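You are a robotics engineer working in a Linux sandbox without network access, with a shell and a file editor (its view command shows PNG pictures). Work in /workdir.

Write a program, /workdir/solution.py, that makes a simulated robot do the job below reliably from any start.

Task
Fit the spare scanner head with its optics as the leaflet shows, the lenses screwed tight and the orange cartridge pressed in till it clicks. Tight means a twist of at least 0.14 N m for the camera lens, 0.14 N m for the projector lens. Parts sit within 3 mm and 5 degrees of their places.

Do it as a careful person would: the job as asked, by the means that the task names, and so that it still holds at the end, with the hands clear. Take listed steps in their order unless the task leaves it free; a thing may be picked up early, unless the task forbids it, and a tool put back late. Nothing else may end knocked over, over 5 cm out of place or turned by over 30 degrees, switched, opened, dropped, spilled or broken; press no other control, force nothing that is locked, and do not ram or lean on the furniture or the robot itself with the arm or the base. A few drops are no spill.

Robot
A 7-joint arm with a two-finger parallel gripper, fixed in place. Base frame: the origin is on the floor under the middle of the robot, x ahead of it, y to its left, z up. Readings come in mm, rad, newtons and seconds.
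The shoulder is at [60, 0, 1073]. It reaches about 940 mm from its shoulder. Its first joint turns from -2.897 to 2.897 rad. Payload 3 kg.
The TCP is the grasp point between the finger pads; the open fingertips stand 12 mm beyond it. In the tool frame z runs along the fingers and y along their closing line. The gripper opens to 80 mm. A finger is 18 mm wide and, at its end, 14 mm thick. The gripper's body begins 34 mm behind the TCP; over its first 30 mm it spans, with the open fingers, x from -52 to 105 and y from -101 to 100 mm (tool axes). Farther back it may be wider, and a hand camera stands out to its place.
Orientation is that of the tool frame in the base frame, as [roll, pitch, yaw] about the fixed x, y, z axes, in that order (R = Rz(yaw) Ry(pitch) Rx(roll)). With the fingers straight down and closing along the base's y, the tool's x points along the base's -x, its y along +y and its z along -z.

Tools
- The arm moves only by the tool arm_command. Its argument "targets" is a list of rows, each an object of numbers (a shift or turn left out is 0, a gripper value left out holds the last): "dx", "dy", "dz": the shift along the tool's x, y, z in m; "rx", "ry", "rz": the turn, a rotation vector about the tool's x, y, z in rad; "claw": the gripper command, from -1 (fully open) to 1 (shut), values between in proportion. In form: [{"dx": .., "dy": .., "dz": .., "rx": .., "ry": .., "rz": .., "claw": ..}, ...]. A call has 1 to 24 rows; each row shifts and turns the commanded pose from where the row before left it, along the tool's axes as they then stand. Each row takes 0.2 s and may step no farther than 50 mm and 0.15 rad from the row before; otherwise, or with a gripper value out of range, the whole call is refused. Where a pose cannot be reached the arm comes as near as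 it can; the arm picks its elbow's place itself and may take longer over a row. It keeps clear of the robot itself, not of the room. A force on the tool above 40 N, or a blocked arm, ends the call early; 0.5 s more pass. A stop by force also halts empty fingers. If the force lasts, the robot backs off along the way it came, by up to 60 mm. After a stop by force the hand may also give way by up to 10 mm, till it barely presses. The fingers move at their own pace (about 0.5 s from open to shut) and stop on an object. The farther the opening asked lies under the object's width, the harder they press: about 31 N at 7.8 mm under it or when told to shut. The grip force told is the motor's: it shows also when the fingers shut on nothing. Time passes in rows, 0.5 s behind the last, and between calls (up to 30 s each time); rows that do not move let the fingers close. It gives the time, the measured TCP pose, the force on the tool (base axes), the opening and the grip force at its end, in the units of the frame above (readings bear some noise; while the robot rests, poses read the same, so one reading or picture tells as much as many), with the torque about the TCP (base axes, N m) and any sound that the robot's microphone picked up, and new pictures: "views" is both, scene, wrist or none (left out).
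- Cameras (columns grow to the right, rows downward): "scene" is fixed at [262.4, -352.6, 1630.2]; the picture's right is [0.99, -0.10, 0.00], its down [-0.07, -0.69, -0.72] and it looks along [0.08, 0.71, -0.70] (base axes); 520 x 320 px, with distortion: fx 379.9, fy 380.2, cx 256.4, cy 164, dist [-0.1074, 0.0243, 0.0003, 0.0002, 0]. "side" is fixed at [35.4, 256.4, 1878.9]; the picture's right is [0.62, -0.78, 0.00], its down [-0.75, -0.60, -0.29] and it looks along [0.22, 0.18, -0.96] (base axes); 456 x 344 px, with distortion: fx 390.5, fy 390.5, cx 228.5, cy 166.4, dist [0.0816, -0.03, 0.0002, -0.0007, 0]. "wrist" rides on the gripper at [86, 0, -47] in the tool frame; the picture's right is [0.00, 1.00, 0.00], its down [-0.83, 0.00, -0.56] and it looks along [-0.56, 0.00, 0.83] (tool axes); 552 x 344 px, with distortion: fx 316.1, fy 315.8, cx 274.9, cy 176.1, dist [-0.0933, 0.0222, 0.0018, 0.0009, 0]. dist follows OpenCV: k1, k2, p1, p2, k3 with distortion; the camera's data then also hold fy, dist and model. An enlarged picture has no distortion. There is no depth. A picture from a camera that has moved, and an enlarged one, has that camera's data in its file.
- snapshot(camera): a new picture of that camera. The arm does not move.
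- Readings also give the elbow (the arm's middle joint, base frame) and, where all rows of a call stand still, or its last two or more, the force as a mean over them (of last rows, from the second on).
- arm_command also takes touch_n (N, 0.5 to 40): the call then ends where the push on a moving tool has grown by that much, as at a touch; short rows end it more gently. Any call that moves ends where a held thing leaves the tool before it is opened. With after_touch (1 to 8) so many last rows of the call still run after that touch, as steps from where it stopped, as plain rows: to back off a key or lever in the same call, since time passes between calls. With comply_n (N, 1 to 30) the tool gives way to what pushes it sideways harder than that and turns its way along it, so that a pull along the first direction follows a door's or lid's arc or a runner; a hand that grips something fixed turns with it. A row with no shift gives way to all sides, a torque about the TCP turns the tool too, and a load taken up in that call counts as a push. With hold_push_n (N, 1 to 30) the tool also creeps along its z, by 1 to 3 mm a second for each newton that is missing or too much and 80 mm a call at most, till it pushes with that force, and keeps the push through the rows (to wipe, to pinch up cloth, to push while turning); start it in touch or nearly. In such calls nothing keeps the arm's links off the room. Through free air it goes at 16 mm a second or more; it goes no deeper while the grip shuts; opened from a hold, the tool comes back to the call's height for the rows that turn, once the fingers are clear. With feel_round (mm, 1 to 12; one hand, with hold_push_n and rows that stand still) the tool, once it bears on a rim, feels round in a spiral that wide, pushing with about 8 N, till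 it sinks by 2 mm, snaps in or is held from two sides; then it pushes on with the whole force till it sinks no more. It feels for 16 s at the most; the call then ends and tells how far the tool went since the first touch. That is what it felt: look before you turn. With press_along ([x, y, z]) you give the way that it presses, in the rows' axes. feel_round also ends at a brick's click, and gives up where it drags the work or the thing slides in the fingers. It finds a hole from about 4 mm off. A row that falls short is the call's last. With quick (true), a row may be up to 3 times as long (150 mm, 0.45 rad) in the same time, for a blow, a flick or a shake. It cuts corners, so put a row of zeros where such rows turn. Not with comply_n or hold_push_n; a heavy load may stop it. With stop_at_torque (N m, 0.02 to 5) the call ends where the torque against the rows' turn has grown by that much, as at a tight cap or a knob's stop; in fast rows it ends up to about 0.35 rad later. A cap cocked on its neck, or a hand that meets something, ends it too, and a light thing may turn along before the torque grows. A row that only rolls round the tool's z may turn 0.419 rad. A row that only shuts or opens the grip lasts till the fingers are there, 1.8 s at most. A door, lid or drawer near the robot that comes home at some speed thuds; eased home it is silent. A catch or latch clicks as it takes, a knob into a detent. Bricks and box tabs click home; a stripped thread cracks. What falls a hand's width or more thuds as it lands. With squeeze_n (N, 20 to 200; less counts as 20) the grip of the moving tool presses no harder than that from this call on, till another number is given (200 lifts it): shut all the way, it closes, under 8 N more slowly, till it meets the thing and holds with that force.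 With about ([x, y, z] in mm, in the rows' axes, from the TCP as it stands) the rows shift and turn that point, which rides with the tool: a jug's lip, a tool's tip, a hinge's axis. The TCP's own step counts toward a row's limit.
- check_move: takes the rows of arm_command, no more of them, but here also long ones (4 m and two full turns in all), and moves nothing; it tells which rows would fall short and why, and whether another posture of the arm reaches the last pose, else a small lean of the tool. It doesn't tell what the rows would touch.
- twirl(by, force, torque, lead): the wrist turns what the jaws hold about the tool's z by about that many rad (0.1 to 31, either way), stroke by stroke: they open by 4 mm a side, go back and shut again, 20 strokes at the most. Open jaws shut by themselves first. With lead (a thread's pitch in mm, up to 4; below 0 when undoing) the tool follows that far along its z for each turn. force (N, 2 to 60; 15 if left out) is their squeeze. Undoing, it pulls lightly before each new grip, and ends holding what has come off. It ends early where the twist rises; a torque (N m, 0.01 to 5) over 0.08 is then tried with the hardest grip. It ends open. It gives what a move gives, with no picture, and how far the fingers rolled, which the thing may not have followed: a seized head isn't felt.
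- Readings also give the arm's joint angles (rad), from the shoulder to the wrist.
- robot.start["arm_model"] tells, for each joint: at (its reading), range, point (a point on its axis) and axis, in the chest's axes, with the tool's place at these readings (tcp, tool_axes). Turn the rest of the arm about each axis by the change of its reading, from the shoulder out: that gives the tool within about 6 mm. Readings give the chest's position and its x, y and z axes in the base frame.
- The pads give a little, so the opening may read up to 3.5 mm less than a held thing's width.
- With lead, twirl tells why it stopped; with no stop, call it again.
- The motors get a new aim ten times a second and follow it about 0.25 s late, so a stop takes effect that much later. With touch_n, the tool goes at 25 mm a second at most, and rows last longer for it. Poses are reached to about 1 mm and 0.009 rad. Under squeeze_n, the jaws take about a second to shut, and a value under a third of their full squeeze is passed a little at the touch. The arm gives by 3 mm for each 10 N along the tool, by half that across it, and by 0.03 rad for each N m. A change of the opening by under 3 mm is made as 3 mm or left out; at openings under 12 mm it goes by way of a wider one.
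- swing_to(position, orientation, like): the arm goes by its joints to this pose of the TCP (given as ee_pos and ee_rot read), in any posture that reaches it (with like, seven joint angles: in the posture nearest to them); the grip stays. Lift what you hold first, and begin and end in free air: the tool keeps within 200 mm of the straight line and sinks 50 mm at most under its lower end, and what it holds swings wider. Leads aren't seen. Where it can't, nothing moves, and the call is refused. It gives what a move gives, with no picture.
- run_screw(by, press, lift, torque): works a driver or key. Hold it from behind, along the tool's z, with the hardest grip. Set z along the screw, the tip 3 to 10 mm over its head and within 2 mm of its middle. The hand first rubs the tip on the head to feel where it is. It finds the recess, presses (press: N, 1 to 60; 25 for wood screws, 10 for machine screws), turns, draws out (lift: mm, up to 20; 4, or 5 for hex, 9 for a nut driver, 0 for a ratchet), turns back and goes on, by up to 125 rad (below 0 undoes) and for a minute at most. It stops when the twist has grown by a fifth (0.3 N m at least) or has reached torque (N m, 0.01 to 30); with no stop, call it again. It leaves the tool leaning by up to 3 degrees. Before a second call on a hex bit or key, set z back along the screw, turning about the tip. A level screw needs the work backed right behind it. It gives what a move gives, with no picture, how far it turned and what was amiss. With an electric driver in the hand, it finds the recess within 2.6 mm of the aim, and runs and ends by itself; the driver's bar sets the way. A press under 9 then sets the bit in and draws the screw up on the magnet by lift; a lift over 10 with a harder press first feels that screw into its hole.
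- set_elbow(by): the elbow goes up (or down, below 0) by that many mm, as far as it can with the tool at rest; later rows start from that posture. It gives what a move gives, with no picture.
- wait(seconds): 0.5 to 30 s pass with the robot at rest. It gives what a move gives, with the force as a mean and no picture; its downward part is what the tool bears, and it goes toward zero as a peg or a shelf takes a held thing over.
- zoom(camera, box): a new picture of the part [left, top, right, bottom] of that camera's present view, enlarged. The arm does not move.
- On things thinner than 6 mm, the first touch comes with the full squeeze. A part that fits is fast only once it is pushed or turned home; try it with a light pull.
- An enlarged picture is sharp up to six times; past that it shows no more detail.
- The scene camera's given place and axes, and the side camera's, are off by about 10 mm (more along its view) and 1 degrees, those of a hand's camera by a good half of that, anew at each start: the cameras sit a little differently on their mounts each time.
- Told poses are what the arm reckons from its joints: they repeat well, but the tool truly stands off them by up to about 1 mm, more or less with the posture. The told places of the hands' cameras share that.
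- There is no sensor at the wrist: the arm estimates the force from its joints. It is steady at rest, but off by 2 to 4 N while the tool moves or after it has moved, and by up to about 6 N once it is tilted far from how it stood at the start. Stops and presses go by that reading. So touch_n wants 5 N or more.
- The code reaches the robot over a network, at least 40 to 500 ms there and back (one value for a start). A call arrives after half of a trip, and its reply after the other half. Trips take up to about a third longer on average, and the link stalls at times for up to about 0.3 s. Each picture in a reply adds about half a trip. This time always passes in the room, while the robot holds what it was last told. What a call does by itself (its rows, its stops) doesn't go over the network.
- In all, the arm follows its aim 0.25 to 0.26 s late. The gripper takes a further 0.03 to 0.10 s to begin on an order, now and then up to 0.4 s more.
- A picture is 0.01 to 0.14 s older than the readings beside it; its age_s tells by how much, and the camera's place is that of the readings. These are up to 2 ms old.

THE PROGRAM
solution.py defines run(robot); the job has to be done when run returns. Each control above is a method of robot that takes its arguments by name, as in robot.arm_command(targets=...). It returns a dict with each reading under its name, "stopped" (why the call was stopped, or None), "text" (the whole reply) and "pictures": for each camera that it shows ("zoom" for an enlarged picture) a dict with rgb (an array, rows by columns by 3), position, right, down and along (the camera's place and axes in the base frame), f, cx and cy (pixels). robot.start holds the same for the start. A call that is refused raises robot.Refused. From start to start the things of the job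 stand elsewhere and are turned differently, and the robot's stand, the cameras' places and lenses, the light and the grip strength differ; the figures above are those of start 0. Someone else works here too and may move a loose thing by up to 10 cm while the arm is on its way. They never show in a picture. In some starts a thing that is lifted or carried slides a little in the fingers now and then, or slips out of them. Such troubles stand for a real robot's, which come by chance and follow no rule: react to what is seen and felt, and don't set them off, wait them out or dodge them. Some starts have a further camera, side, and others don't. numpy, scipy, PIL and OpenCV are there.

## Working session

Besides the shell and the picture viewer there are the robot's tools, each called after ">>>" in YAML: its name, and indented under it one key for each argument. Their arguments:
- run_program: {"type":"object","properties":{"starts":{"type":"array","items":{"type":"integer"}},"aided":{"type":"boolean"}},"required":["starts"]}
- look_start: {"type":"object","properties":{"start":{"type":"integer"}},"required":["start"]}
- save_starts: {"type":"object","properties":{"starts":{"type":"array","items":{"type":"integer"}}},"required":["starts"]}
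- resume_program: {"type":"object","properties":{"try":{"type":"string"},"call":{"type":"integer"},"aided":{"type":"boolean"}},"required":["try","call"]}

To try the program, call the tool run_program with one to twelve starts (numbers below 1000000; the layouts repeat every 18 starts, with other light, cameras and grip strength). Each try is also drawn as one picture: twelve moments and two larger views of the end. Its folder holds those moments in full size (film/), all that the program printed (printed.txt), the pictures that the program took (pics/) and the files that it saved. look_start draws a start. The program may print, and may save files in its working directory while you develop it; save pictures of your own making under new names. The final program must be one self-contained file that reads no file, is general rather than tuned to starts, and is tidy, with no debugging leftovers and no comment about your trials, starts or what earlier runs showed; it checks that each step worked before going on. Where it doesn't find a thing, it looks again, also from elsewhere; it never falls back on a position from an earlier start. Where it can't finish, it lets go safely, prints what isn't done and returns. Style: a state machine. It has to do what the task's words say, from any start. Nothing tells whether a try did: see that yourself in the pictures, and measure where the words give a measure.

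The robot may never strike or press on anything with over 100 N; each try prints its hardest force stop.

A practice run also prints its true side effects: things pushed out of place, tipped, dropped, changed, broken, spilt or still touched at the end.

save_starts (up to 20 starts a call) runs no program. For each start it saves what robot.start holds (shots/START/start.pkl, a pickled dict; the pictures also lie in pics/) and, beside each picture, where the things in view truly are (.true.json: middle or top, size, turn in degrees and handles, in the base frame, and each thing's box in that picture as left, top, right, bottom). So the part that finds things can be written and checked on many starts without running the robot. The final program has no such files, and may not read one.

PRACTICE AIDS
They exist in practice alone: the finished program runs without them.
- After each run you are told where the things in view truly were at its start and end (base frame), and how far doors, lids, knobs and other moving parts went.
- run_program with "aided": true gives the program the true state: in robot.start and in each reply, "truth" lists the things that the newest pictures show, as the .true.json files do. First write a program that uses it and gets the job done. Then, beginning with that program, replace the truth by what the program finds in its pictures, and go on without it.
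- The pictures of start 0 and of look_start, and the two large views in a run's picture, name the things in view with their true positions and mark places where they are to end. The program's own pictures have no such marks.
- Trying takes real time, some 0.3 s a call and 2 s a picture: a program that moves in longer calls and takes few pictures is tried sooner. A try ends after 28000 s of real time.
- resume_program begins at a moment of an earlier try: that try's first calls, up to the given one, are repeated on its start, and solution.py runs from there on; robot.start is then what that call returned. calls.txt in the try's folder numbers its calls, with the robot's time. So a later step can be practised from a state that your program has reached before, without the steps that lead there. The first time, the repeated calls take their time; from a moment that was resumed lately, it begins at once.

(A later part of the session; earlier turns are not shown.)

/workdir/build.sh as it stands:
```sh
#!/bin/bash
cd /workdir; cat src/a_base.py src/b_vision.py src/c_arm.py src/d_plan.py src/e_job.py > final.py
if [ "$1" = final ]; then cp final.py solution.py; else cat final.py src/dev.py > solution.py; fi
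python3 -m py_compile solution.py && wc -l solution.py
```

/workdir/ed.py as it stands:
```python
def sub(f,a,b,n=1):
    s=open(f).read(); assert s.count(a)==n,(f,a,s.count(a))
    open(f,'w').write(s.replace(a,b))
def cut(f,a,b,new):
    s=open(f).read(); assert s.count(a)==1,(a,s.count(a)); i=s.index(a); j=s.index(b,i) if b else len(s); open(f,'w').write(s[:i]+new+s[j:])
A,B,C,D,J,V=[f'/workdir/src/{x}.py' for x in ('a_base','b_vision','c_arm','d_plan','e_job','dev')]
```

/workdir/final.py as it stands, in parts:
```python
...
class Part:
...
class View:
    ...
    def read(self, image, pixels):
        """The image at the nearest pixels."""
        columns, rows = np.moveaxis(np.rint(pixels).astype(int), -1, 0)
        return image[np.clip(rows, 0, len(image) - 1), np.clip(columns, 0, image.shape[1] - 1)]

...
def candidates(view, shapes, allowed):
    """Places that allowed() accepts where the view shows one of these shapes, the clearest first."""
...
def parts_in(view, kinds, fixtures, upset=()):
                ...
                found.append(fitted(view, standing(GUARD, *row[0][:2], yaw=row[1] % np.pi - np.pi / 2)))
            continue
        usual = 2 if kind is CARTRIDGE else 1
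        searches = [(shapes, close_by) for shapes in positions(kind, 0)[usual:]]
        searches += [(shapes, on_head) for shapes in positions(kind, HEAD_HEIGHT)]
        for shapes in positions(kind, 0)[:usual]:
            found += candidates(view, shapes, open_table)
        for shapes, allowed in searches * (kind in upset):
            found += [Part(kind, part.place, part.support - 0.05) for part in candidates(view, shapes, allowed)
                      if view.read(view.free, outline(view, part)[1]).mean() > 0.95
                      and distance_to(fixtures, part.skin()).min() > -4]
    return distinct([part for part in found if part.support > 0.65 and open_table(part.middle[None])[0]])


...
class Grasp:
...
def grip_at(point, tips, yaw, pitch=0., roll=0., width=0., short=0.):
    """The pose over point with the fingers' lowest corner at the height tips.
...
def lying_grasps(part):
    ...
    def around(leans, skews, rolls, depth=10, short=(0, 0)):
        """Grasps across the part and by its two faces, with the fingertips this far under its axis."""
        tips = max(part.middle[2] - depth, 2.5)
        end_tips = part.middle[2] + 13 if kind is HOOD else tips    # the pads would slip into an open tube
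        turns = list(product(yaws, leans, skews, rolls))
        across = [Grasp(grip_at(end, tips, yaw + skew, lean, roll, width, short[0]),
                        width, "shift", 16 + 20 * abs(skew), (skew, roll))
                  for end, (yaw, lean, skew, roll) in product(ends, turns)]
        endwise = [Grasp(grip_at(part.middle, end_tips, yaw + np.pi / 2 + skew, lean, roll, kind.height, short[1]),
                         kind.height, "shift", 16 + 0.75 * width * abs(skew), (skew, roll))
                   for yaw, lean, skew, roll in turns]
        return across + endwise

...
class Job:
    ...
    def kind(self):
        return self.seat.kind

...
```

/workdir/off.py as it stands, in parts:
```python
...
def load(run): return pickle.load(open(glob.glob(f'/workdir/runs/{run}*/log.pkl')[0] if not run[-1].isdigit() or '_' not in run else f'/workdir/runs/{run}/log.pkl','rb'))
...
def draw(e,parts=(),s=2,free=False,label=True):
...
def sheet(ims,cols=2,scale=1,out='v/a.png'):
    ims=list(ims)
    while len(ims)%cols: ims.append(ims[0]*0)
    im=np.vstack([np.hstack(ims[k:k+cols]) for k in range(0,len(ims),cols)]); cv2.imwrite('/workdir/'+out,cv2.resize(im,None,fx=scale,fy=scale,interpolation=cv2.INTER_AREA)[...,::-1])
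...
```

>>> run_program:
  starts: [180,181,182,183,184,185,186,187,188,189,190,191]

```text
start 180: the program ran to its end; ended at 724 s after 488 calls; force stops 0; side effects: none; picture: runs/037_start180/film.png
truly, at the start (base frame, mm): blue filter middle [98.0, 796.0, 749.0], turned 40.0 degrees; lens hood middle [672.0, 113.0, 754.0], turned 137.0 degrees; blue filter middle [185.0, 694.0, 749.0], turned -174.0 degrees; lens hood middle [681.0, 220.0, 754.0], turned 163.0 degrees; blue filter middle [69.0, 646.0, 749.0], turned -105.0 degrees; lens hood middle [592.0, 261.0, 754.0], turned -145.0 degrees; yellow lens guard middle [356.0, 259.0, 752.0], turned -34.0 degrees; camera lens middle [134.0, 463.0, 765.0], turned 73.0 degrees; projector lens middle [208.0, 619.0, 765.0], turned -10.0 degrees; camera lens middle [93.0, 568.0, 765.0], turned -152.0 degrees; drying cartridge middle [500.0, 122.0, 751.0], turned -119.0 degrees; leaflet middle [478.0, 499.0, 958.0], turned -45.0 degrees; spare scanner head middle [378.0, 400.0, 773.0], turned -45.0 degrees
truly, at the end (base frame, mm): blue filter middle [425.0, 354.0, 804.0], turned 39.0 degrees; lens hood middle [360.0, 417.0, 839.0], turned 138.0 degrees; blue filter middle [361.0, 418.0, 804.0], turned 177.0 degrees; lens hood middle [425.0, 354.0, 839.0], turned 163.0 degrees; lens hood middle [297.0, 481.0, 839.0], turned 128.0 degrees; yellow lens guard middle [361.0, 417.0, 807.0], turned -45.0 degrees; camera lens middle [297.0, 481.0, 820.0], turned 143.0 degrees; projector lens middle [360.0, 417.0, 820.0], turned 58.0 degrees; camera lens middle [424.0, 354.0, 820.0], turned -82.0 degrees; drying cartridge middle [470.0, 308.0, 814.0], turned 73.0 degrees; leaflet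 middle [478.0, 500.0, 958.0], turned -45.0 degrees; spare scanner head middle [378.0, 400.0, 773.0], turned -45.0 degrees
The head is fitted.
real 576 cpu 51 14:32:13

start 181: the program ran to its end; ended at 752 s after 523 calls; force stops 0; side effects: none; picture: runs/037_start181/film.png
truly, at the start (base frame, mm): blue filter middle [629.0, 176.0, 749.0], turned 34.0 degrees; lens hood middle [727.0, -311.0, 754.0], turned 127.0 degrees; blue filter middle [708.0, 389.0, 749.0], turned -46.0 degrees; lens hood middle [541.0, -243.0, 754.0], turned 92.0 degrees; blue filter middle [578.0, 290.0, 749.0], turned -18.0 degrees; lens hood middle [579.0, -353.0, 754.0], turned 24.0 degrees; yellow lens guard middle [479.0, 17.0, 752.0], turned 90.0 degrees; camera lens middle [534.0, 228.0, 765.0], turned 80.0 degrees; projector lens middle [424.0, 220.0, 765.0], turned -84.0 degrees; camera lens middle [703.0, 279.0, 765.0], turned 122.0 degrees; drying cartridge middle [462.0, -186.0, 751.0], turned 135.0 degrees; spare scanner head middle [600.0, -35.0, 773.0], turned -90.0 degrees; leaflet middle [741.0, -35.0, 958.0], turned -90.0 degrees
truly, at the end (base frame, mm): blue filter middle [600.0, -10.0, 804.0], turned -7.0 degrees; lens hood middle [599.0, -100.0, 839.0], turned -151.0 degrees; blue filter middle [600.0, -100.0, 804.0], turned -70.0 degrees; lens hood middle [599.0, 81.0, 839.0], turned 74.0 degrees; blue filter middle [600.0, 80.0, 804.0], turned -18.0 degrees; lens hood middle [599.0, -10.0, 839.0], turned 23.0 degrees; yellow lens guard middle [600.0, -10.0, 807.0], turned 90.0 degrees; camera lens middle [600.0, 80.0, 820.0], turned 149.0 degrees; projector lens middle [600.0, -10.0, 820.0], turned -15.0 degrees; camera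 lens middle [600.0, -100.0, 820.0], turned -138.0 degrees; drying cartridge middle [600.0, -165.0, 814.0], turned 109.0 degrees; leaflet middle [741.0, -35.0, 958.0], turned -90.0 degrees; spare scanner head middle [600.0, -35.0, 773.0], turned -90.0 degrees
The head is fitted.
real 619 cpu 61 14:32:08

start 182: the program ran to its end; ended at 348 s after 221 calls; force stops 0; side effects: none; picture: runs/037_start182/film.png
truly, at the start (base frame, mm): blue filter middle [378.0, 682.0, 749.0], turned -11.0 degrees; lens hood middle [682.0, 348.0, 754.0], turned -41.0 degrees; blue filter middle [202.0, 659.0, 749.0], turned -112.0 degrees; lens hood middle [597.0, 301.0, 754.0], turned 20.0 degrees; blue filter middle [367.0, 770.0, 749.0], turned -110.0 degrees; lens hood middle [640.0, 208.0, 754.0], turned -61.0 degrees; yellow lens guard middle [440.0, 397.0, 752.0], turned -46.0 degrees; camera lens middle [284.0, 505.0, 765.0], turned 122.0 degrees; projector lens middle [112.0, 707.0, 765.0], turned 141.0 degrees; camera lens middle [265.0, 730.0, 765.0], turned -2.0 degrees; drying cartridge middle [808.0, 227.0, 751.0], turned 106.0 degrees; spare scanner head middle [484.0, 506.0, 773.0], turned -45.0 degrees; leaflet middle [584.0, 605.0, 958.0], turned -45.0 degrees
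truly, at the end (base frame, mm): blue filter middle [436.0, 674.0, 749.0], turned -24.0 degrees; lens hood middle [682.0, 348.0, 754.0], turned -41.0 degrees; blue filter middle [403.0, 587.0, 804.0], turned -103.0 degrees; lens hood middle [597.0, 301.0, 754.0], turned 20.0 degrees; blue filter middle [467.0, 524.0, 804.0], turned -79.0 degrees; lens hood middle [640.0, 208.0, 754.0], turned -61.0 degrees; yellow lens guard middle [440.0, 397.0, 752.0], turned -46.0 degrees; camera lens middle [284.0, 505.0, 765.0], turned 122.0 degrees; projector lens middle [112.0, 707.0, 765.0], turned 141.0 degrees; camera lens middle [265.0, 731.0, 765.0], turned -3.0 degrees; drying cartridge middle [808.0, 227.0, 751.0], turned 106.0 degrees; leaflet middle [584.0, 605.0, 958.0], turned -45.0 degrees; spare scanner head middle [484.0, 506.0, 773.0], turned -45.0 degrees
survey: no filter is to be seen
Not done: filter, camera lens, projector lens, camera lens, guard, hood, hood, hood, cartridge
real 307 cpu 75 14:32:07

start 183: the program ran to its end; ended at 835 s after 574 calls; force stops 0; side effects: none; picture: runs/037_start183/film.png
truly, at the start (base frame, mm): blue filter middle [678.0, 237.0, 749.0], turned -121.0 degrees; lens hood middle [471.0, -375.0, 754.0], turned -115.0 degrees; blue filter middle [516.0, 402.0, 749.0], turned 135.0 degrees; lens hood middle [445.0, -248.0, 754.0], turned 39.0 degrees; blue filter middle [553.0, 297.0, 749.0], turned 169.0 degrees; lens hood middle [567.0, -300.0, 754.0], turned 94.0 degrees; yellow lens guard middle [426.0, -21.0, 752.0], turned -81.0 degrees; camera lens middle [389.0, 325.0, 765.0], turned -132.0 degrees; projector lens middle [460.0, 196.0, 765.0], turned -118.0 degrees; camera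 lens middle [444.0, 420.0, 765.0], turned 132.0 degrees; drying cartridge middle [647.0, -320.0, 751.0], turned -65.0 degrees
truly, at the end (base frame, mm): blue filter middle [550.0, -100.0, 804.0], turned -145.0 degrees; lens hood middle [550.0, -11.0, 839.0], turned -115.0 degrees; blue filter middle [550.0, -10.0, 804.0], turned 135.0 degrees; lens hood middle [549.0, 80.0, 839.0], turned 40.0 degrees; blue filter middle [550.0, 80.0, 804.0], turned 170.0 degrees; lens hood middle [550.0, -100.0, 839.0], turned 62.0 degrees; yellow lens guard middle [550.0, -11.0, 807.0], turned -90.0 degrees; camera lens middle [550.0, 80.0, 820.0], turned -64.0 degrees; projector lens middle [550.0, -10.0, 820.0], turned -49.0 degrees; camera lens middle [550.0, -100.0, 820.0], turned -159.0 degrees; drying cartridge middle [550.0, -165.0, 814.0], turned 51.0 degrees; leaflet middle [695.0, -35.0, 958.0], turned -90.0 degrees; spare scanner head middle [550.0, -35.0, 773.0], turned -90.0 degrees
bring: the arm was stopped: stopped in row 8: the held thing left the tool; the commanded pose is now the measured one
The head is fitted.
real 705 cpu 77 14:31:34

start 184: the program ran to its end; ended at 728 s after 484 calls; force stops 0; side effects: none; picture: runs/037_start184/film.png
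truly, at the start (base frame, mm): blue filter middle [96.0, 702.0, 749.0], turned -145.0 degrees; lens hood middle [553.0, 277.0, 754.0], turned 32.0 degrees; blue filter middle [93.0, 422.0, 749.0], turned -127.0 degrees; lens hood middle [639.0, 169.0, 754.0], turned 105.0 degrees; blue filter middle [112.0, 483.0, 749.0], turned -15.0 degrees; lens hood middle [511.0, 149.0, 754.0], turned -32.0 degrees; yellow lens guard middle [272.0, 360.0, 752.0], turned -43.0 degrees; camera lens middle [144.0, 546.0, 765.0], turned -164.0 degrees; projector lens middle [6.0, 741.0, 765.0], turned 114.0 degrees; camera lens middle [68.0, 623.0, 765.0], turned 74.0 degrees; drying cartridge middle [441.0, 231.0, 751.0], turned -150.0 degrees
truly, at the end (base frame, mm): blue filter middle [389.0, 389.0, 804.0], turned -135.0 degrees; lens hood middle [325.0, 452.0, 839.0], turned -9.0 degrees; blue filter middle [262.0, 517.0, 804.0], turned -127.0 degrees; lens hood middle [389.0, 389.0, 839.0], turned 105.0 degrees; blue filter middle [326.0, 453.0, 804.0], turned -14.0 degrees; lens hood middle [262.0, 516.0, 839.0], turned -33.0 degrees; yellow lens guard middle [326.0, 452.0, 807.0], turned -45.0 degrees; camera lens middle [262.0, 516.0, 820.0], turned -95.0 degrees; projector lens middle [325.0, 452.0, 820.0], turned -177.0 degrees; camera lens middle [389.0, 389.0, 820.0], turned 142.0 degrees; drying cartridge middle [435.0, 343.0, 814.0], turned 34.0 degrees; leaflet middle [442.0, 534.0, 958.0], turned -45.0 degrees; spare scanner head middle [343.0, 435.0, 773.0], turned -45.0 degrees
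The head is fitted.
real 600 cpu 59 14:31:51

start 185: the program ran to its end; ended at 768 s after 495 calls; force stops 0; side effects: none; picture: runs/037_start185/film.png
truly, at the start (base frame, mm): blue filter middle [290.0, 479.0, 749.0], turned 37.0 degrees; lens hood middle [756.0, 136.0, 754.0], turned 110.0 degrees; blue filter middle [367.0, 655.0, 749.0], turned -80.0 degrees; lens hood middle [737.0, 284.0, 754.0], turned 8.0 degrees; blue filter middle [348.0, 426.0, 749.0], turned 22.0 degrees; lens hood middle [824.0, 329.0, 754.0], turned -10.0 degrees; yellow lens guard middle [483.0, 337.0, 752.0], turned -40.0 degrees; camera lens middle [158.0, 686.0, 765.0], turned 37.0 degrees; projector lens middle [403.0, 591.0, 765.0], turned -124.0 degrees; camera lens middle [274.0, 599.0, 765.0], turned -44.0 degrees; drying cartridge middle [598.0, 185.0, 751.0], turned 170.0 degrees; spare scanner head middle [555.0, 435.0, 773.0], turned -45.0 degrees; leaflet middle [654.0, 534.0, 958.0], turned -45.0 degrees
truly, at the end (base frame, mm): blue filter middle [474.0, 516.0, 804.0], turned 37.0 degrees; lens hood middle [474.0, 516.0, 839.0], turned 110.0 degrees; blue filter middle [601.0, 389.0, 804.0], turned -24.0 degrees; lens hood middle [538.0, 453.0, 839.0], turned -51.0 degrees; blue filter middle [538.0, 453.0, 804.0], turned 48.0 degrees; lens hood middle [601.0, 389.0, 839.0], turned -43.0 degrees; yellow lens guard middle [538.0, 453.0, 807.0], turned -45.0 degrees; camera lens middle [601.0, 389.0, 820.0], turned 106.0 degrees; projector lens middle [537.0, 452.0, 820.0], turned -82.0 degrees; camera lens middle [473.0, 516.0, 820.0], turned 25.0 degrees; drying cartridge middle [647.0, 343.0, 814.0], turned 36.0 degrees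; leaflet middle [654.0, 534.0, 958.0], turned -45.0 degrees; spare scanner head middle [555.0, 435.0, 773.0], turned -45.0 degrees
The head is fitted.
real 645 cpu 57 14:31:33

start 186: the program ran to its end; ended at 825 s after 546 calls; force stops 0; side effects: none; picture: runs/037_start186/film.png
truly, at the start (base frame, mm): blue filter middle [378.0, 577.0, 749.0], turned -114.0 degrees; lens hood middle [864.0, 371.0, 754.0], turned -24.0 degrees; blue filter middle [277.0, 605.0, 749.0], turned -143.0 degrees; lens hood middle [648.0, 210.0, 754.0], turned -1.0 degrees; blue filter middle [185.0, 653.0, 749.0], turned 177.0 degrees; lens hood middle [802.0, 191.0, 754.0], turned 61.0 degrees; yellow lens guard middle [521.0, 384.0, 752.0], turned 128.0 degrees; camera lens middle [171.0, 731.0, 765.0], turned 60.0 degrees; projector lens middle [439.0, 749.0, 765.0], turned -54.0 degrees; camera lens middle [273.0, 697.0, 765.0], turned 5.0 degrees; drying cartridge middle [797.0, 306.0, 751.0], turned 84.0 degrees; spare scanner head middle [590.0, 470.0, 773.0], turned -45.0 degrees; leaflet middle [690.0, 570.0, 958.0], turned -45.0 degrees
truly, at the end (base frame, mm): blue filter middle [637.0, 424.0, 804.0], turned -70.0 degrees; lens hood middle [636.0, 424.0, 839.0], turned -51.0 degrees; blue filter middle [508.0, 551.0, 804.0], turned -143.0 degrees; lens hood middle [508.0, 551.0, 839.0], turned 0.0 degrees; blue filter middle [573.0, 488.0, 804.0], turned 177.0 degrees; lens hood middle [572.0, 488.0, 839.0], turned 68.0 degrees; yellow lens guard middle [573.0, 488.0, 807.0], turned 135.0 degrees; camera lens middle [636.0, 424.0, 820.0], turned 78.0 degrees; projector lens middle [572.0, 488.0, 820.0], turned 15.0 degrees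; camera lens middle [508.0, 551.0, 820.0], turned 76.0 degrees; drying cartridge middle [682.0, 378.0, 814.0], turned 14.0 degrees; leaflet middle [690.0, 570.0, 958.0], turned -45.0 degrees; spare scanner head middle [590.0, 470.0, 773.0], turned -45.0 degrees
take: the hood did not come along
The head is fitted.
real 715 cpu 90 14:31:33

start 187: the program ran to its end; ended at 963 s after 567 calls; force stops 0; side effects: none; picture: runs/037_start187/film.png
truly, at the start (base frame, mm): blue filter middle [244.0, 552.0, 749.0], turned 97.0 degrees; lens hood middle [683.0, 271.0, 754.0], turned -177.0 degrees; blue filter middle [285.0, 680.0, 749.0], turned 69.0 degrees; lens hood middle [460.0, 226.0, 754.0], turned -20.0 degrees; blue filter middle [71.0, 656.0, 749.0], turned -106.0 degrees; lens hood middle [533.0, 185.0, 754.0], turned 133.0 degrees; yellow lens guard middle [319.0, 397.0, 752.0], turned -43.0 degrees; camera lens middle [204.0, 627.0, 765.0], turned -154.0 degrees; projector lens middle [188.0, 767.0, 765.0], turned -97.0 degrees; camera lens middle [121.0, 598.0, 765.0], turned -104.0 degrees; drying cartridge middle [277.0, 329.0, 751.0], turned -45.0 degrees
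truly, at the end (base frame, mm): blue filter middle [332.0, 516.0, 804.0], turned 147.0 degrees; lens hood middle [460.0, 389.0, 839.0], turned 165.0 degrees; blue filter middle [459.0, 389.0, 804.0], turned 69.0 degrees; lens hood middle [333.0, 517.0, 839.0], turned -5.0 degrees; blue filter middle [396.0, 452.0, 804.0], turned -138.0 degrees; lens hood middle [395.0, 452.0, 839.0], turned 133.0 degrees; yellow lens guard middle [396.0, 452.0, 807.0], turned -45.0 degrees; camera lens middle [460.0, 389.0, 820.0], turned -86.0 degrees; projector lens middle [396.0, 452.0, 820.0], turned -28.0 degrees; camera lens middle [332.0, 516.0, 820.0], turned -34.0 degrees; drying cartridge middle [505.0, 343.0, 814.0], turned -167.0 degrees; leaflet middle [513.0, 534.0, 958.0], turned -45.0 degrees; spare scanner head middle [414.0, 435.0, 773.0], turned -45.0 degrees
bring: the arm was stopped: stopped in row 16: the held thing left the tool; the commanded pose is now the measured one
The head is fitted.
real 737 cpu 71 14:31:53

start 188: the program ran to its end; ended at 775 s after 516 calls; force stops 0; side effects: none; picture: runs/037_start188/film.png
truly, at the start (base frame, mm): blue filter middle [356.0, 712.0, 749.0], turned -19.0 degrees; lens hood middle [592.0, 249.0, 754.0], turned 122.0 degrees; blue filter middle [310.0, 666.0, 749.0], turned -66.0 degrees; lens hood middle [858.0, 272.0, 754.0], turned 141.0 degrees; blue filter middle [279.0, 612.0, 749.0], turned 18.0 degrees; lens hood middle [684.0, 177.0, 754.0], turned -168.0 degrees; yellow lens guard middle [466.0, 383.0, 752.0], turned -42.0 degrees; camera lens middle [303.0, 491.0, 765.0], turned 138.0 degrees; projector lens middle [374.0, 631.0, 765.0], turned 95.0 degrees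; camera lens middle [217.0, 700.0, 765.0], turned 106.0 degrees; drying cartridge middle [632.0, 122.0, 751.0], turned 27.0 degrees
truly, at the end (base frame, mm): blue filter middle [566.0, 424.0, 804.0], turned 45.0 degrees; lens hood middle [439.0, 552.0, 839.0], turned 122.0 degrees; blue filter middle [502.0, 488.0, 804.0], turned -37.0 degrees; lens hood middle [566.0, 424.0, 839.0], turned 141.0 degrees; blue filter middle [439.0, 552.0, 804.0], turned 5.0 degrees; lens hood middle [502.0, 488.0, 839.0], turned -168.0 degrees; yellow lens guard middle [503.0, 488.0, 807.0], turned -45.0 degrees; camera lens middle [438.0, 551.0, 820.0], turned -153.0 degrees; projector lens middle [502.0, 488.0, 820.0], turned -159.0 degrees; camera lens middle [566.0, 424.0, 820.0], turned 174.0 degrees; drying cartridge middle [612.0, 378.0, 814.0], turned -101.0 degrees; leaflet middle [619.0, 570.0, 958.0], turned -45.0 degrees; spare scanner head middle [520.0, 470.0, 773.0], turned -45.0 degrees
The head is fitted.
real 624 cpu 56 14:31:49

start 189: the program ran to its end; ended at 858 s after 485 calls; force stops 0; side effects: none; picture: runs/037_start189/film.png
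truly, at the start (base frame, mm): blue filter middle [178.0, 744.0, 749.0], turned 160.0 degrees; lens hood middle [509.0, 270.0, 754.0], turned 137.0 degrees; blue filter middle [224.0, 513.0, 749.0], turned 128.0 degrees; lens hood middle [618.0, 111.0, 754.0], turned -16.0 degrees; blue filter middle [119.0, 680.0, 749.0], turned -76.0 degrees; lens hood middle [640.0, 309.0, 754.0], turned 7.0 degrees; yellow lens guard middle [386.0, 384.0, 752.0], turned -40.0 degrees; camera lens middle [331.0, 749.0, 765.0], turned 63.0 degrees; projector lens middle [273.0, 680.0, 765.0], turned 66.0 degrees; camera lens middle [178.0, 627.0, 765.0], turned -126.0 degrees; drying cartridge middle [540.0, 163.0, 751.0], turned 117.0 degrees; spare scanner head middle [449.0, 470.0, 773.0], turned -45.0 degrees; leaflet middle [548.0, 570.0, 958.0], turned -45.0 degrees
truly, at the end (base frame, mm): blue filter middle [495.0, 424.0, 804.0], turned 173.0 degrees; lens hood middle [367.0, 552.0, 839.0], turned 137.0 degrees; blue filter middle [368.0, 552.0, 804.0], turned 129.0 degrees; lens hood middle [431.0, 488.0, 839.0], turned -16.0 degrees; lens hood middle [495.0, 424.0, 839.0], turned -43.0 degrees; yellow lens guard middle [431.0, 488.0, 807.0], turned -45.0 degrees; camera lens middle [495.0, 424.0, 820.0], turned 137.0 degrees; projector lens middle [431.0, 488.0, 820.0], turned 135.0 degrees; camera lens middle [368.0, 551.0, 820.0], turned -58.0 degrees; drying cartridge middle [541.0, 378.0, 814.0], turned 53.0 degrees; leaflet middle [549.0, 570.0, 958.0], turned -45.0 degrees; spare scanner head middle [449.0, 470.0, 773.0], turned -45.0 degrees
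The head is fitted.
real 672 cpu 54 14:31:34

start 190: the program ran to its end; ended at 982 s after 580 calls; force stops 0; side effects: none; picture: runs/037_start190/film.png
truly, at the start (base frame, mm): blue filter middle [418.0, 615.0, 749.0], turned -74.0 degrees; lens hood middle [832.0, 313.0, 754.0], turned 124.0 degrees; blue filter middle [390.0, 486.0, 749.0], turned 44.0 degrees; lens hood middle [751.0, 262.0, 754.0], turned -20.0 degrees; blue filter middle [284.0, 719.0, 749.0], turned -160.0 degrees; lens hood middle [635.0, 197.0, 754.0], turned -173.0 degrees; yellow lens guard middle [456.0, 330.0, 752.0], turned -45.0 degrees; camera lens middle [329.0, 449.0, 765.0], turned 60.0 degrees; projector lens middle [372.0, 664.0, 765.0], turned 3.0 degrees; camera lens middle [313.0, 596.0, 765.0], turned 3.0 degrees; drying cartridge middle [718.0, 126.0, 751.0], turned -27.0 degrees; leaflet middle [654.0, 534.0, 958.0], turned -45.0 degrees; spare scanner head middle [555.0, 435.0, 773.0], turned -45.0 degrees
truly, at the end (base frame, mm): blue filter middle [537.0, 453.0, 804.0], turned -32.0 degrees; lens hood middle [601.0, 389.0, 839.0], turned 127.0 degrees; blue filter middle [473.0, 516.0, 804.0], turned 45.0 degrees; lens hood middle [538.0, 452.0, 839.0], turned -56.0 degrees; blue filter middle [601.0, 389.0, 804.0], turned -146.0 degrees; lens hood middle [474.0, 516.0, 839.0], turned -173.0 degrees; yellow lens guard middle [538.0, 452.0, 807.0], turned -45.0 degrees; camera lens middle [474.0, 516.0, 820.0], turned 129.0 degrees; projector lens middle [537.0, 452.0, 820.0], turned 74.0 degrees; camera lens middle [601.0, 389.0, 820.0], turned -126.0 degrees; drying cartridge middle [647.0, 343.0, 814.0], turned 41.0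 degrees; leaflet middle [654.0, 534.0, 958.0], turned -45.0 degrees; spare scanner head middle [555.0, 435.0, 773.0], turned -45.0 degrees
bring: the arm was stopped: stopped in row 3: the held thing left the tool; the commanded pose is now the measured one
bring: the arm was stopped: stopped in row 7: the held thing left the tool; the commanded pose is now the measured one
The head is fitted.
real 810 cpu 145 14:31:50

start 191: the program ran to its end; ended at 806 s after 513 calls; force stops 0; side effects: none; picture: runs/037_start191/film.png
truly, at the start (base frame, mm): blue filter middle [256.0, 612.0, 749.0], turned -159.0 degrees; lens hood middle [627.0, 331.0, 754.0], turned 125.0 degrees; blue filter middle [142.0, 796.0, 749.0], turned 133.0 degrees; lens hood middle [744.0, 340.0, 754.0], turned 77.0 degrees; blue filter middle [203.0, 671.0, 749.0], turned -95.0 degrees; lens hood middle [669.0, 191.0, 754.0], turned -159.0 degrees; yellow lens guard middle [406.0, 327.0, 752.0], turned 132.0 degrees; camera lens middle [358.0, 750.0, 765.0], turned 90.0 degrees; projector lens middle [148.0, 586.0, 765.0], turned -137.0 degrees; camera lens middle [292.0, 463.0, 765.0], turned 6.0 degrees; drying cartridge middle [708.0, 249.0, 751.0], turned -32.0 degrees; spare scanner head middle [449.0, 470.0, 773.0], turned -45.0 degrees; leaflet middle [548.0, 570.0, 958.0], turned -45.0 degrees
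truly, at the end (base frame, mm): blue filter middle [368.0, 551.0, 804.0], turned -127.0 degrees; lens hood middle [431.0, 488.0, 839.0], turned 65.0 degrees; blue filter middle [495.0, 424.0, 804.0], turned 133.0 degrees; lens hood middle [495.0, 425.0, 839.0], turned 28.0 degrees; blue filter middle [431.0, 487.0, 804.0], turned -96.0 degrees; lens hood middle [367.0, 551.0, 839.0], turned -159.0 degrees; yellow lens guard middle [432.0, 488.0, 807.0], turned 135.0 degrees; camera lens middle [495.0, 424.0, 820.0], turned 82.0 degrees; projector lens middle [431.0, 488.0, 820.0], turned -75.0 degrees; camera lens middle [368.0, 551.0, 820.0], turned 75.0 degrees; drying cartridge middle [541.0, 378.0, 814.0], turned 44.0 degrees; leaflet middle [548.0, 570.0, 958.0], turned -45.0 degrees; spare scanner head middle [449.0, 470.0, 773.0], turned -45.0 degrees
set_down: the arm was stopped: stopped in row 6: the held thing left the tool; the commanded pose is now the measured one
The head is fitted.
real 658 cpu 81 14:32:11
```

View /workdir/runs/037_start182/film.png

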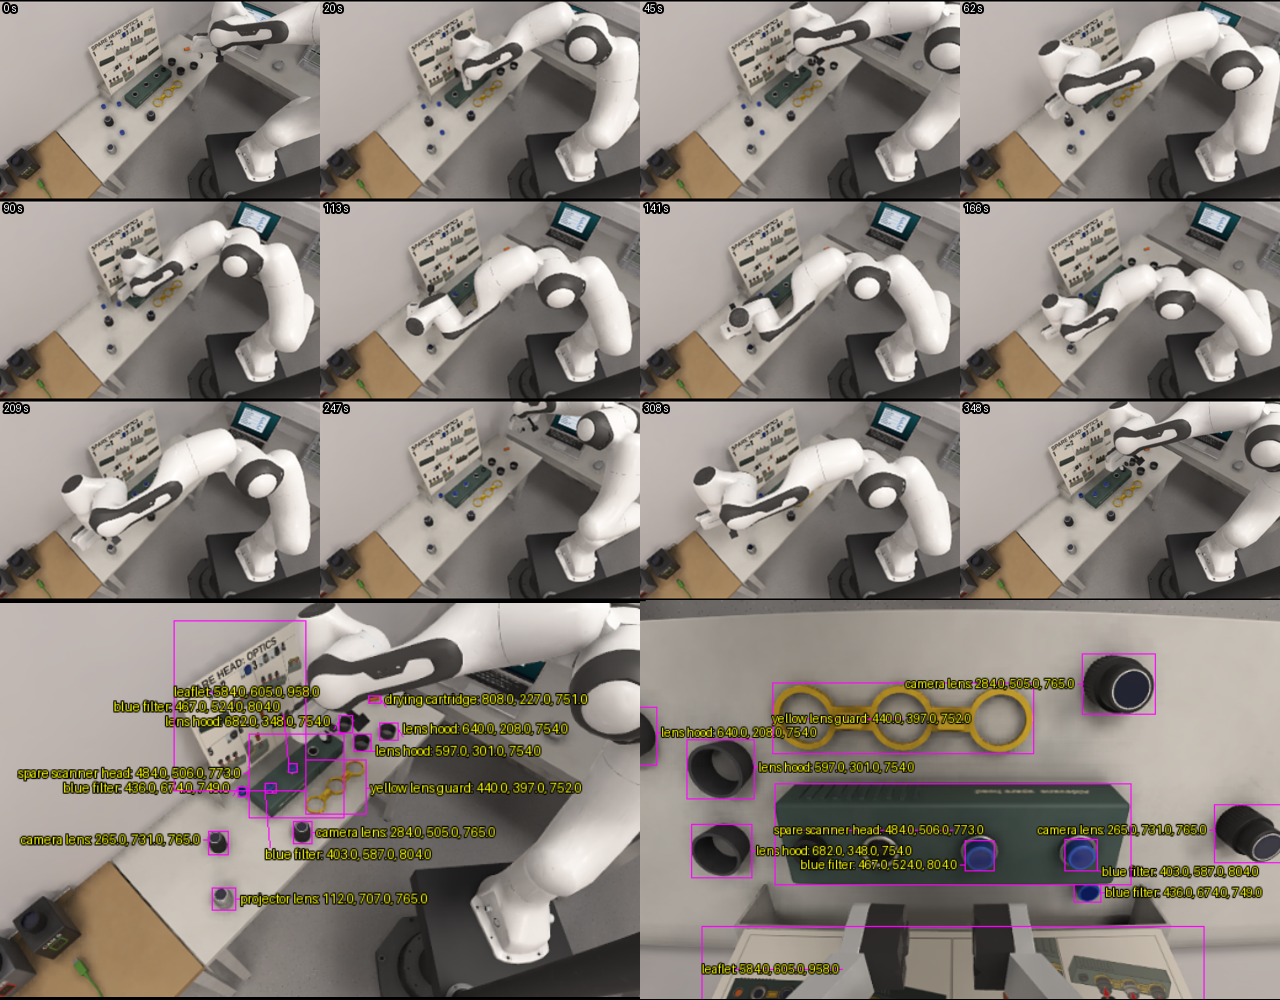

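```bash
cd /workdir && grep -n -E "^==|loose|track|target|!!" runs/037_start182/trace.txt | cut -c1-250 | head -50; cat off.py
```

```text
1:== find_head step 0 cpu 0
6:== touch_head step 0 cpu 2
12:== calibrate step 0 cpu 2
34:== survey step 0 cpu 4
47:   loose [('filt', 51, 200), ('came', -142, 141), ('came', 5, 314), ('proj', -121, 406), ('filt', 105, 270), ('filt', -90, 308), ('guar', -108, -46), ('hood', 28, -251), ('hood', -65, -224), ('hood', -100, -320), ('cart', 32, -425)]
48:== choose step 0 cpu 12
52:== sight step 0 cpu 14
54:   track True 0.98 [-1.08 -0.21  0.  ]
57:   track True 1.0 [0.   0.12 0.  ]
58:   target filter [-90.99 308.12   9.  ] [0. 0. 1.] fit [-90.99 308.12  22.    -0.16  -0.    -0.  ] 25 16
59:== take step 0 cpu 16
64:== bring step 0 cpu 16
69:== insert step 0 cpu 16
72:== probe step 0 cpu 16
78:== next_step step 0 cpu 16
80:== choose step 1 cpu 16
88:== sight step 1 cpu 23
90:   track True 0.96 [-1.44  0.89  0.  ]
93:   track False 0.0 [ 0.63 -0.07  0.  ]
96:   target filter [ 49.23 200.75   9.  ] [0. 0. 1.] shift [ 44.27 207.02  19.77   2.24   0.82   0.  ] 25 16
97:== choose step 1 cpu 25
101:== sight step 1 cpu 25
103:   track True 1.0 [0.28 0.35 0.  ]
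106:   track True 0.71 [ 0.5  -0.06  0.  ]
107:   target filter [104.37 270.48   9.  ] [0. 0. 1.] shift [104.37 270.48  19.56   2.56   0.4    0.  ] 25 16
108:== take step 1 cpu 27
113:== set_down step 1 cpu 27
121:== choose step 1 cpu 27
128:== sight step 1 cpu 28
130:   track True 0.98 [0.9 0.  0. ]
133:   track True 1.0 [-0.21  0.07  0.  ]
134:   target filter [-28.88 359.96   9.  ] [0. 0. 1.] fit [-28.88 359.96  22.    -0.24   0.     0.  ] 25 16
135:== take step 1 cpu 30
140:== bring step 1 cpu 30
145:== insert step 1 cpu 30
148:== probe step 1 cpu 30
154:== next_step step 1 cpu 30
156:== choose step 2 cpu 30
157:== survey step 2 cpu 30
266:   loose [('hood', -100, -320), ('hood', 28, -251), ('hood', -65, -224), ('cart', 32, -425), ('guar', -108, -45), ('came', -142, 141), ('came', 6, 314), ('proj', -122, 405)]
267:== give_up step 2 cpu 75
import sys,pickle,time,glob
for f in ('a_base','b_vision','c_arm','d_plan','e_job'): exec(open(f'/workdir/src/{f}.py').read())
np.set_printoptions(precision=2,suppress=True,linewidth=200)
def load(run): return pickle.load(open(glob.glob(f'/workdir/runs/{run}*/log.pkl')[0] if not run[-1].isdigit() or '_' not in run else f'/workdir/runs/{run}/log.pkl','rb'))
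def tool_of(e):
    r=e['reply']; return inv(e['bench'])@frame(r['ee_pos'],Rotation.from_euler('xyz',r['ee_rot']).as_rotvec())
def view_of(e):
    r=e['reply']; T=tool_of(e)
    cover=[apply(T,f*[1.15,1,1.1]) for f in fingers(r['width']-2)]
    return View(r['pictures']['wrist'],T@e['mount'],cover)
def draw(e,parts=(),s=2,free=False,label=True):
    view=view_of(e); rgb=e['reply']['pictures']['wrist']['rgb'].copy()
    if free: rgb[(view.free==0)&(cv2.dilate(view.free,np.ones((3,3)))>0)]=(0,255,255)
    im=cv2.resize(rgb,None,fx=s,fy=s,interpolation=cv2.INTER_CUBIC)
    for p in parts:
        for q in outline(view,p)[1]: cv2.circle(im,tuple(((q+.5)*s-.5).round().astype(int).tolist()),1,(255,0,0),-1)
        if label: cv2.putText(im,f'{p.kind.name[:4]} {p.support:.2f}',tuple((view.project(p.middle)*s+[10,-20]).astype(int).tolist()),0,.5,(0,255,0),1)
    cv2.putText(im,f"{e['n']} {e['state']}",(4,14),0,.5,(255,255,0),1)
    return im
def sheet(ims,cols=2,scale=1,out='v/a.png'):
    ims=list(ims)
    while len(ims)%cols: ims.append(ims[0]*0)
    im=np.vstack([np.hstack(ims[k:k+cols]) for k in range(0,len(ims),cols)]); cv2.imwrite('/workdir/'+out,cv2.resize(im,None,fx=scale,fy=scale,interpolation=cv2.INTER_AREA)[...,::-1])
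KINDS={k.name:k for k in (FILTER,CAMERA,PROJECTOR,GUARD,HOOD,CARTRIDGE)}
```

```bash
cd /workdir && sed -n '80,97p' runs/037_start182/trace.txt | cut -c1-170; cat > w1.py <<'EOF'
exec(open('/workdir/off.py').read())
L=load('037_start182')
es=[e for e in L if e['step']==1][:3]
print([e['n'] for e in es])
sheet([draw(e,s=1) for e in es],cols=3)
EOF
python3 w1.py; awk 'length>110 {print FILENAME": "FNR": "length}' src/[a-e]_*.py; python3 -m pyflakes final.py 2>&1 | head
```

```text
== choose step 1 cpu 16
  #60 check every row is in reach
  #61 t107 n1 [-20.3 114.9 144.8 | -0.001 0.001 0.004] F[-1.1, 1.2, 1.4] Tz-0.23 w41.0 q7 0.40   
  #62 t109 n6 [-20.1 163.8 144.8 | 0.748 0.272 -0.002] F[-1.0, -0.5, 1.1] Tz0.13 w41.0 q7 -0.20   
  #63 t111 n6 [-19.7 211.2 144.9 | 1.492 0.550 -0.002] F[-1.0, 0.1, 2.6] Tz0.44 w41.0 q7 -0.70   
  #64 t113 n6 [-20.5 260.7 145.5 | 2.242 0.820 0.002] F[0.7, 0.5, 1.1] Tz-0.06 w41.0 q7 -0.97   
  #65 t114 n1 [2.3 259.8 145.3 | 2.239 0.818 0.002] F[-0.4, 0.6, 1.7] Tz-0.05 w41.0 q7 -1.02   
  #66 t115 n2 [3.1 260.9 84.7 | 2.237 0.820 0.004] F[-0.5, 0.3, 1.7] Tz0.2 w41.0 q7 -0.96   
== sight step 1 cpu 23
  #67 t116 n1 [2.8 260.9 84.5 | 2.239 0.819 0.004] F[-0.5, 0.4, 1.0] Tz0.16 w41.0 q7 -0.96 {'views': 'wrist'}  
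   track True 0.96 [-1.44  0.89  0.  ]
  #68 t118 n2 [28.5 227.9 43.8 | 2.237 0.817 0.000] F[-1.5, 0.7, 2.9] Tz0.02 w41.0 q7 -0.97   
  #69 t119 n1 [28.3 227.7 43.9 | 2.239 0.819 -0.002] F[-1.6, 0.8, 2.3] Tz0.0 w41.0 q7 -0.97 {'views': 'wrist'}  
   track False 0.0 [ 0.63 -0.07  0.  ]
  #70 t120 n2 [0.4 260.9 84.1 | 2.239 0.819 -0.002] F[-0.1, 0.3, 0.7] Tz-0.07 w41.0 q7 -0.96   
  #71 t121 n1 [0.7 261.4 84.3 | 2.239 0.819 -0.002] F[-0.1, 0.2, 1.3] Tz-0.02 w41.0 q7 -0.96 {'views': 'wrist'}  
   target filter [ 49.23 200.75   9.  ] [0. 0. 1.] shift [ 44.27 207.02  19.77   2.24   0.82   0.  ] 25 16
== choose step 1 cpu 25
[67, 69, 71]
src/b_vision.py: 346: 111
src/d_plan.py: 101: 115
python3.13: No module named pyflakes
```

View /workdir/v/a.png

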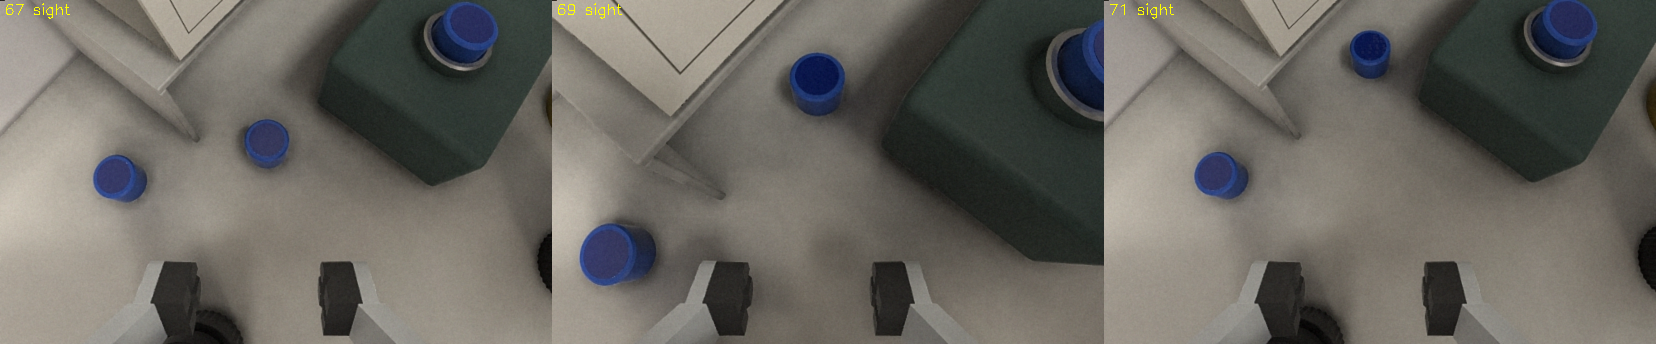

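```bash
cd /workdir && python3 - <<'EOF'
from ed import *
sub(B,'''            found += [Part(kind, part.place, part.support - 0.05) for part in candidates(view, shapes, allowed)
                      if view.read''','''            found += [Part(kind, part.place, part.support - 0.05)
                      for part in candidates(view, shapes, allowed)
                      if view.read''')
sub(D,'''        endwise = [Grasp(grip_at(part.middle, end_tips, yaw + np.pi / 2 + skew, lean, roll, kind.height, short[1]),
''','''        endwise = [Grasp(grip_at(part.middle, end_tips, yaw + np.pi / 2 + skew, lean, roll,
                                 kind.height, short[1]),
''')
EOF
./build.sh; awk 'length>110 {print FILENAME": "FNR": "length}' src/[a-e]_*.py
```

```text
1605 solution.py
```

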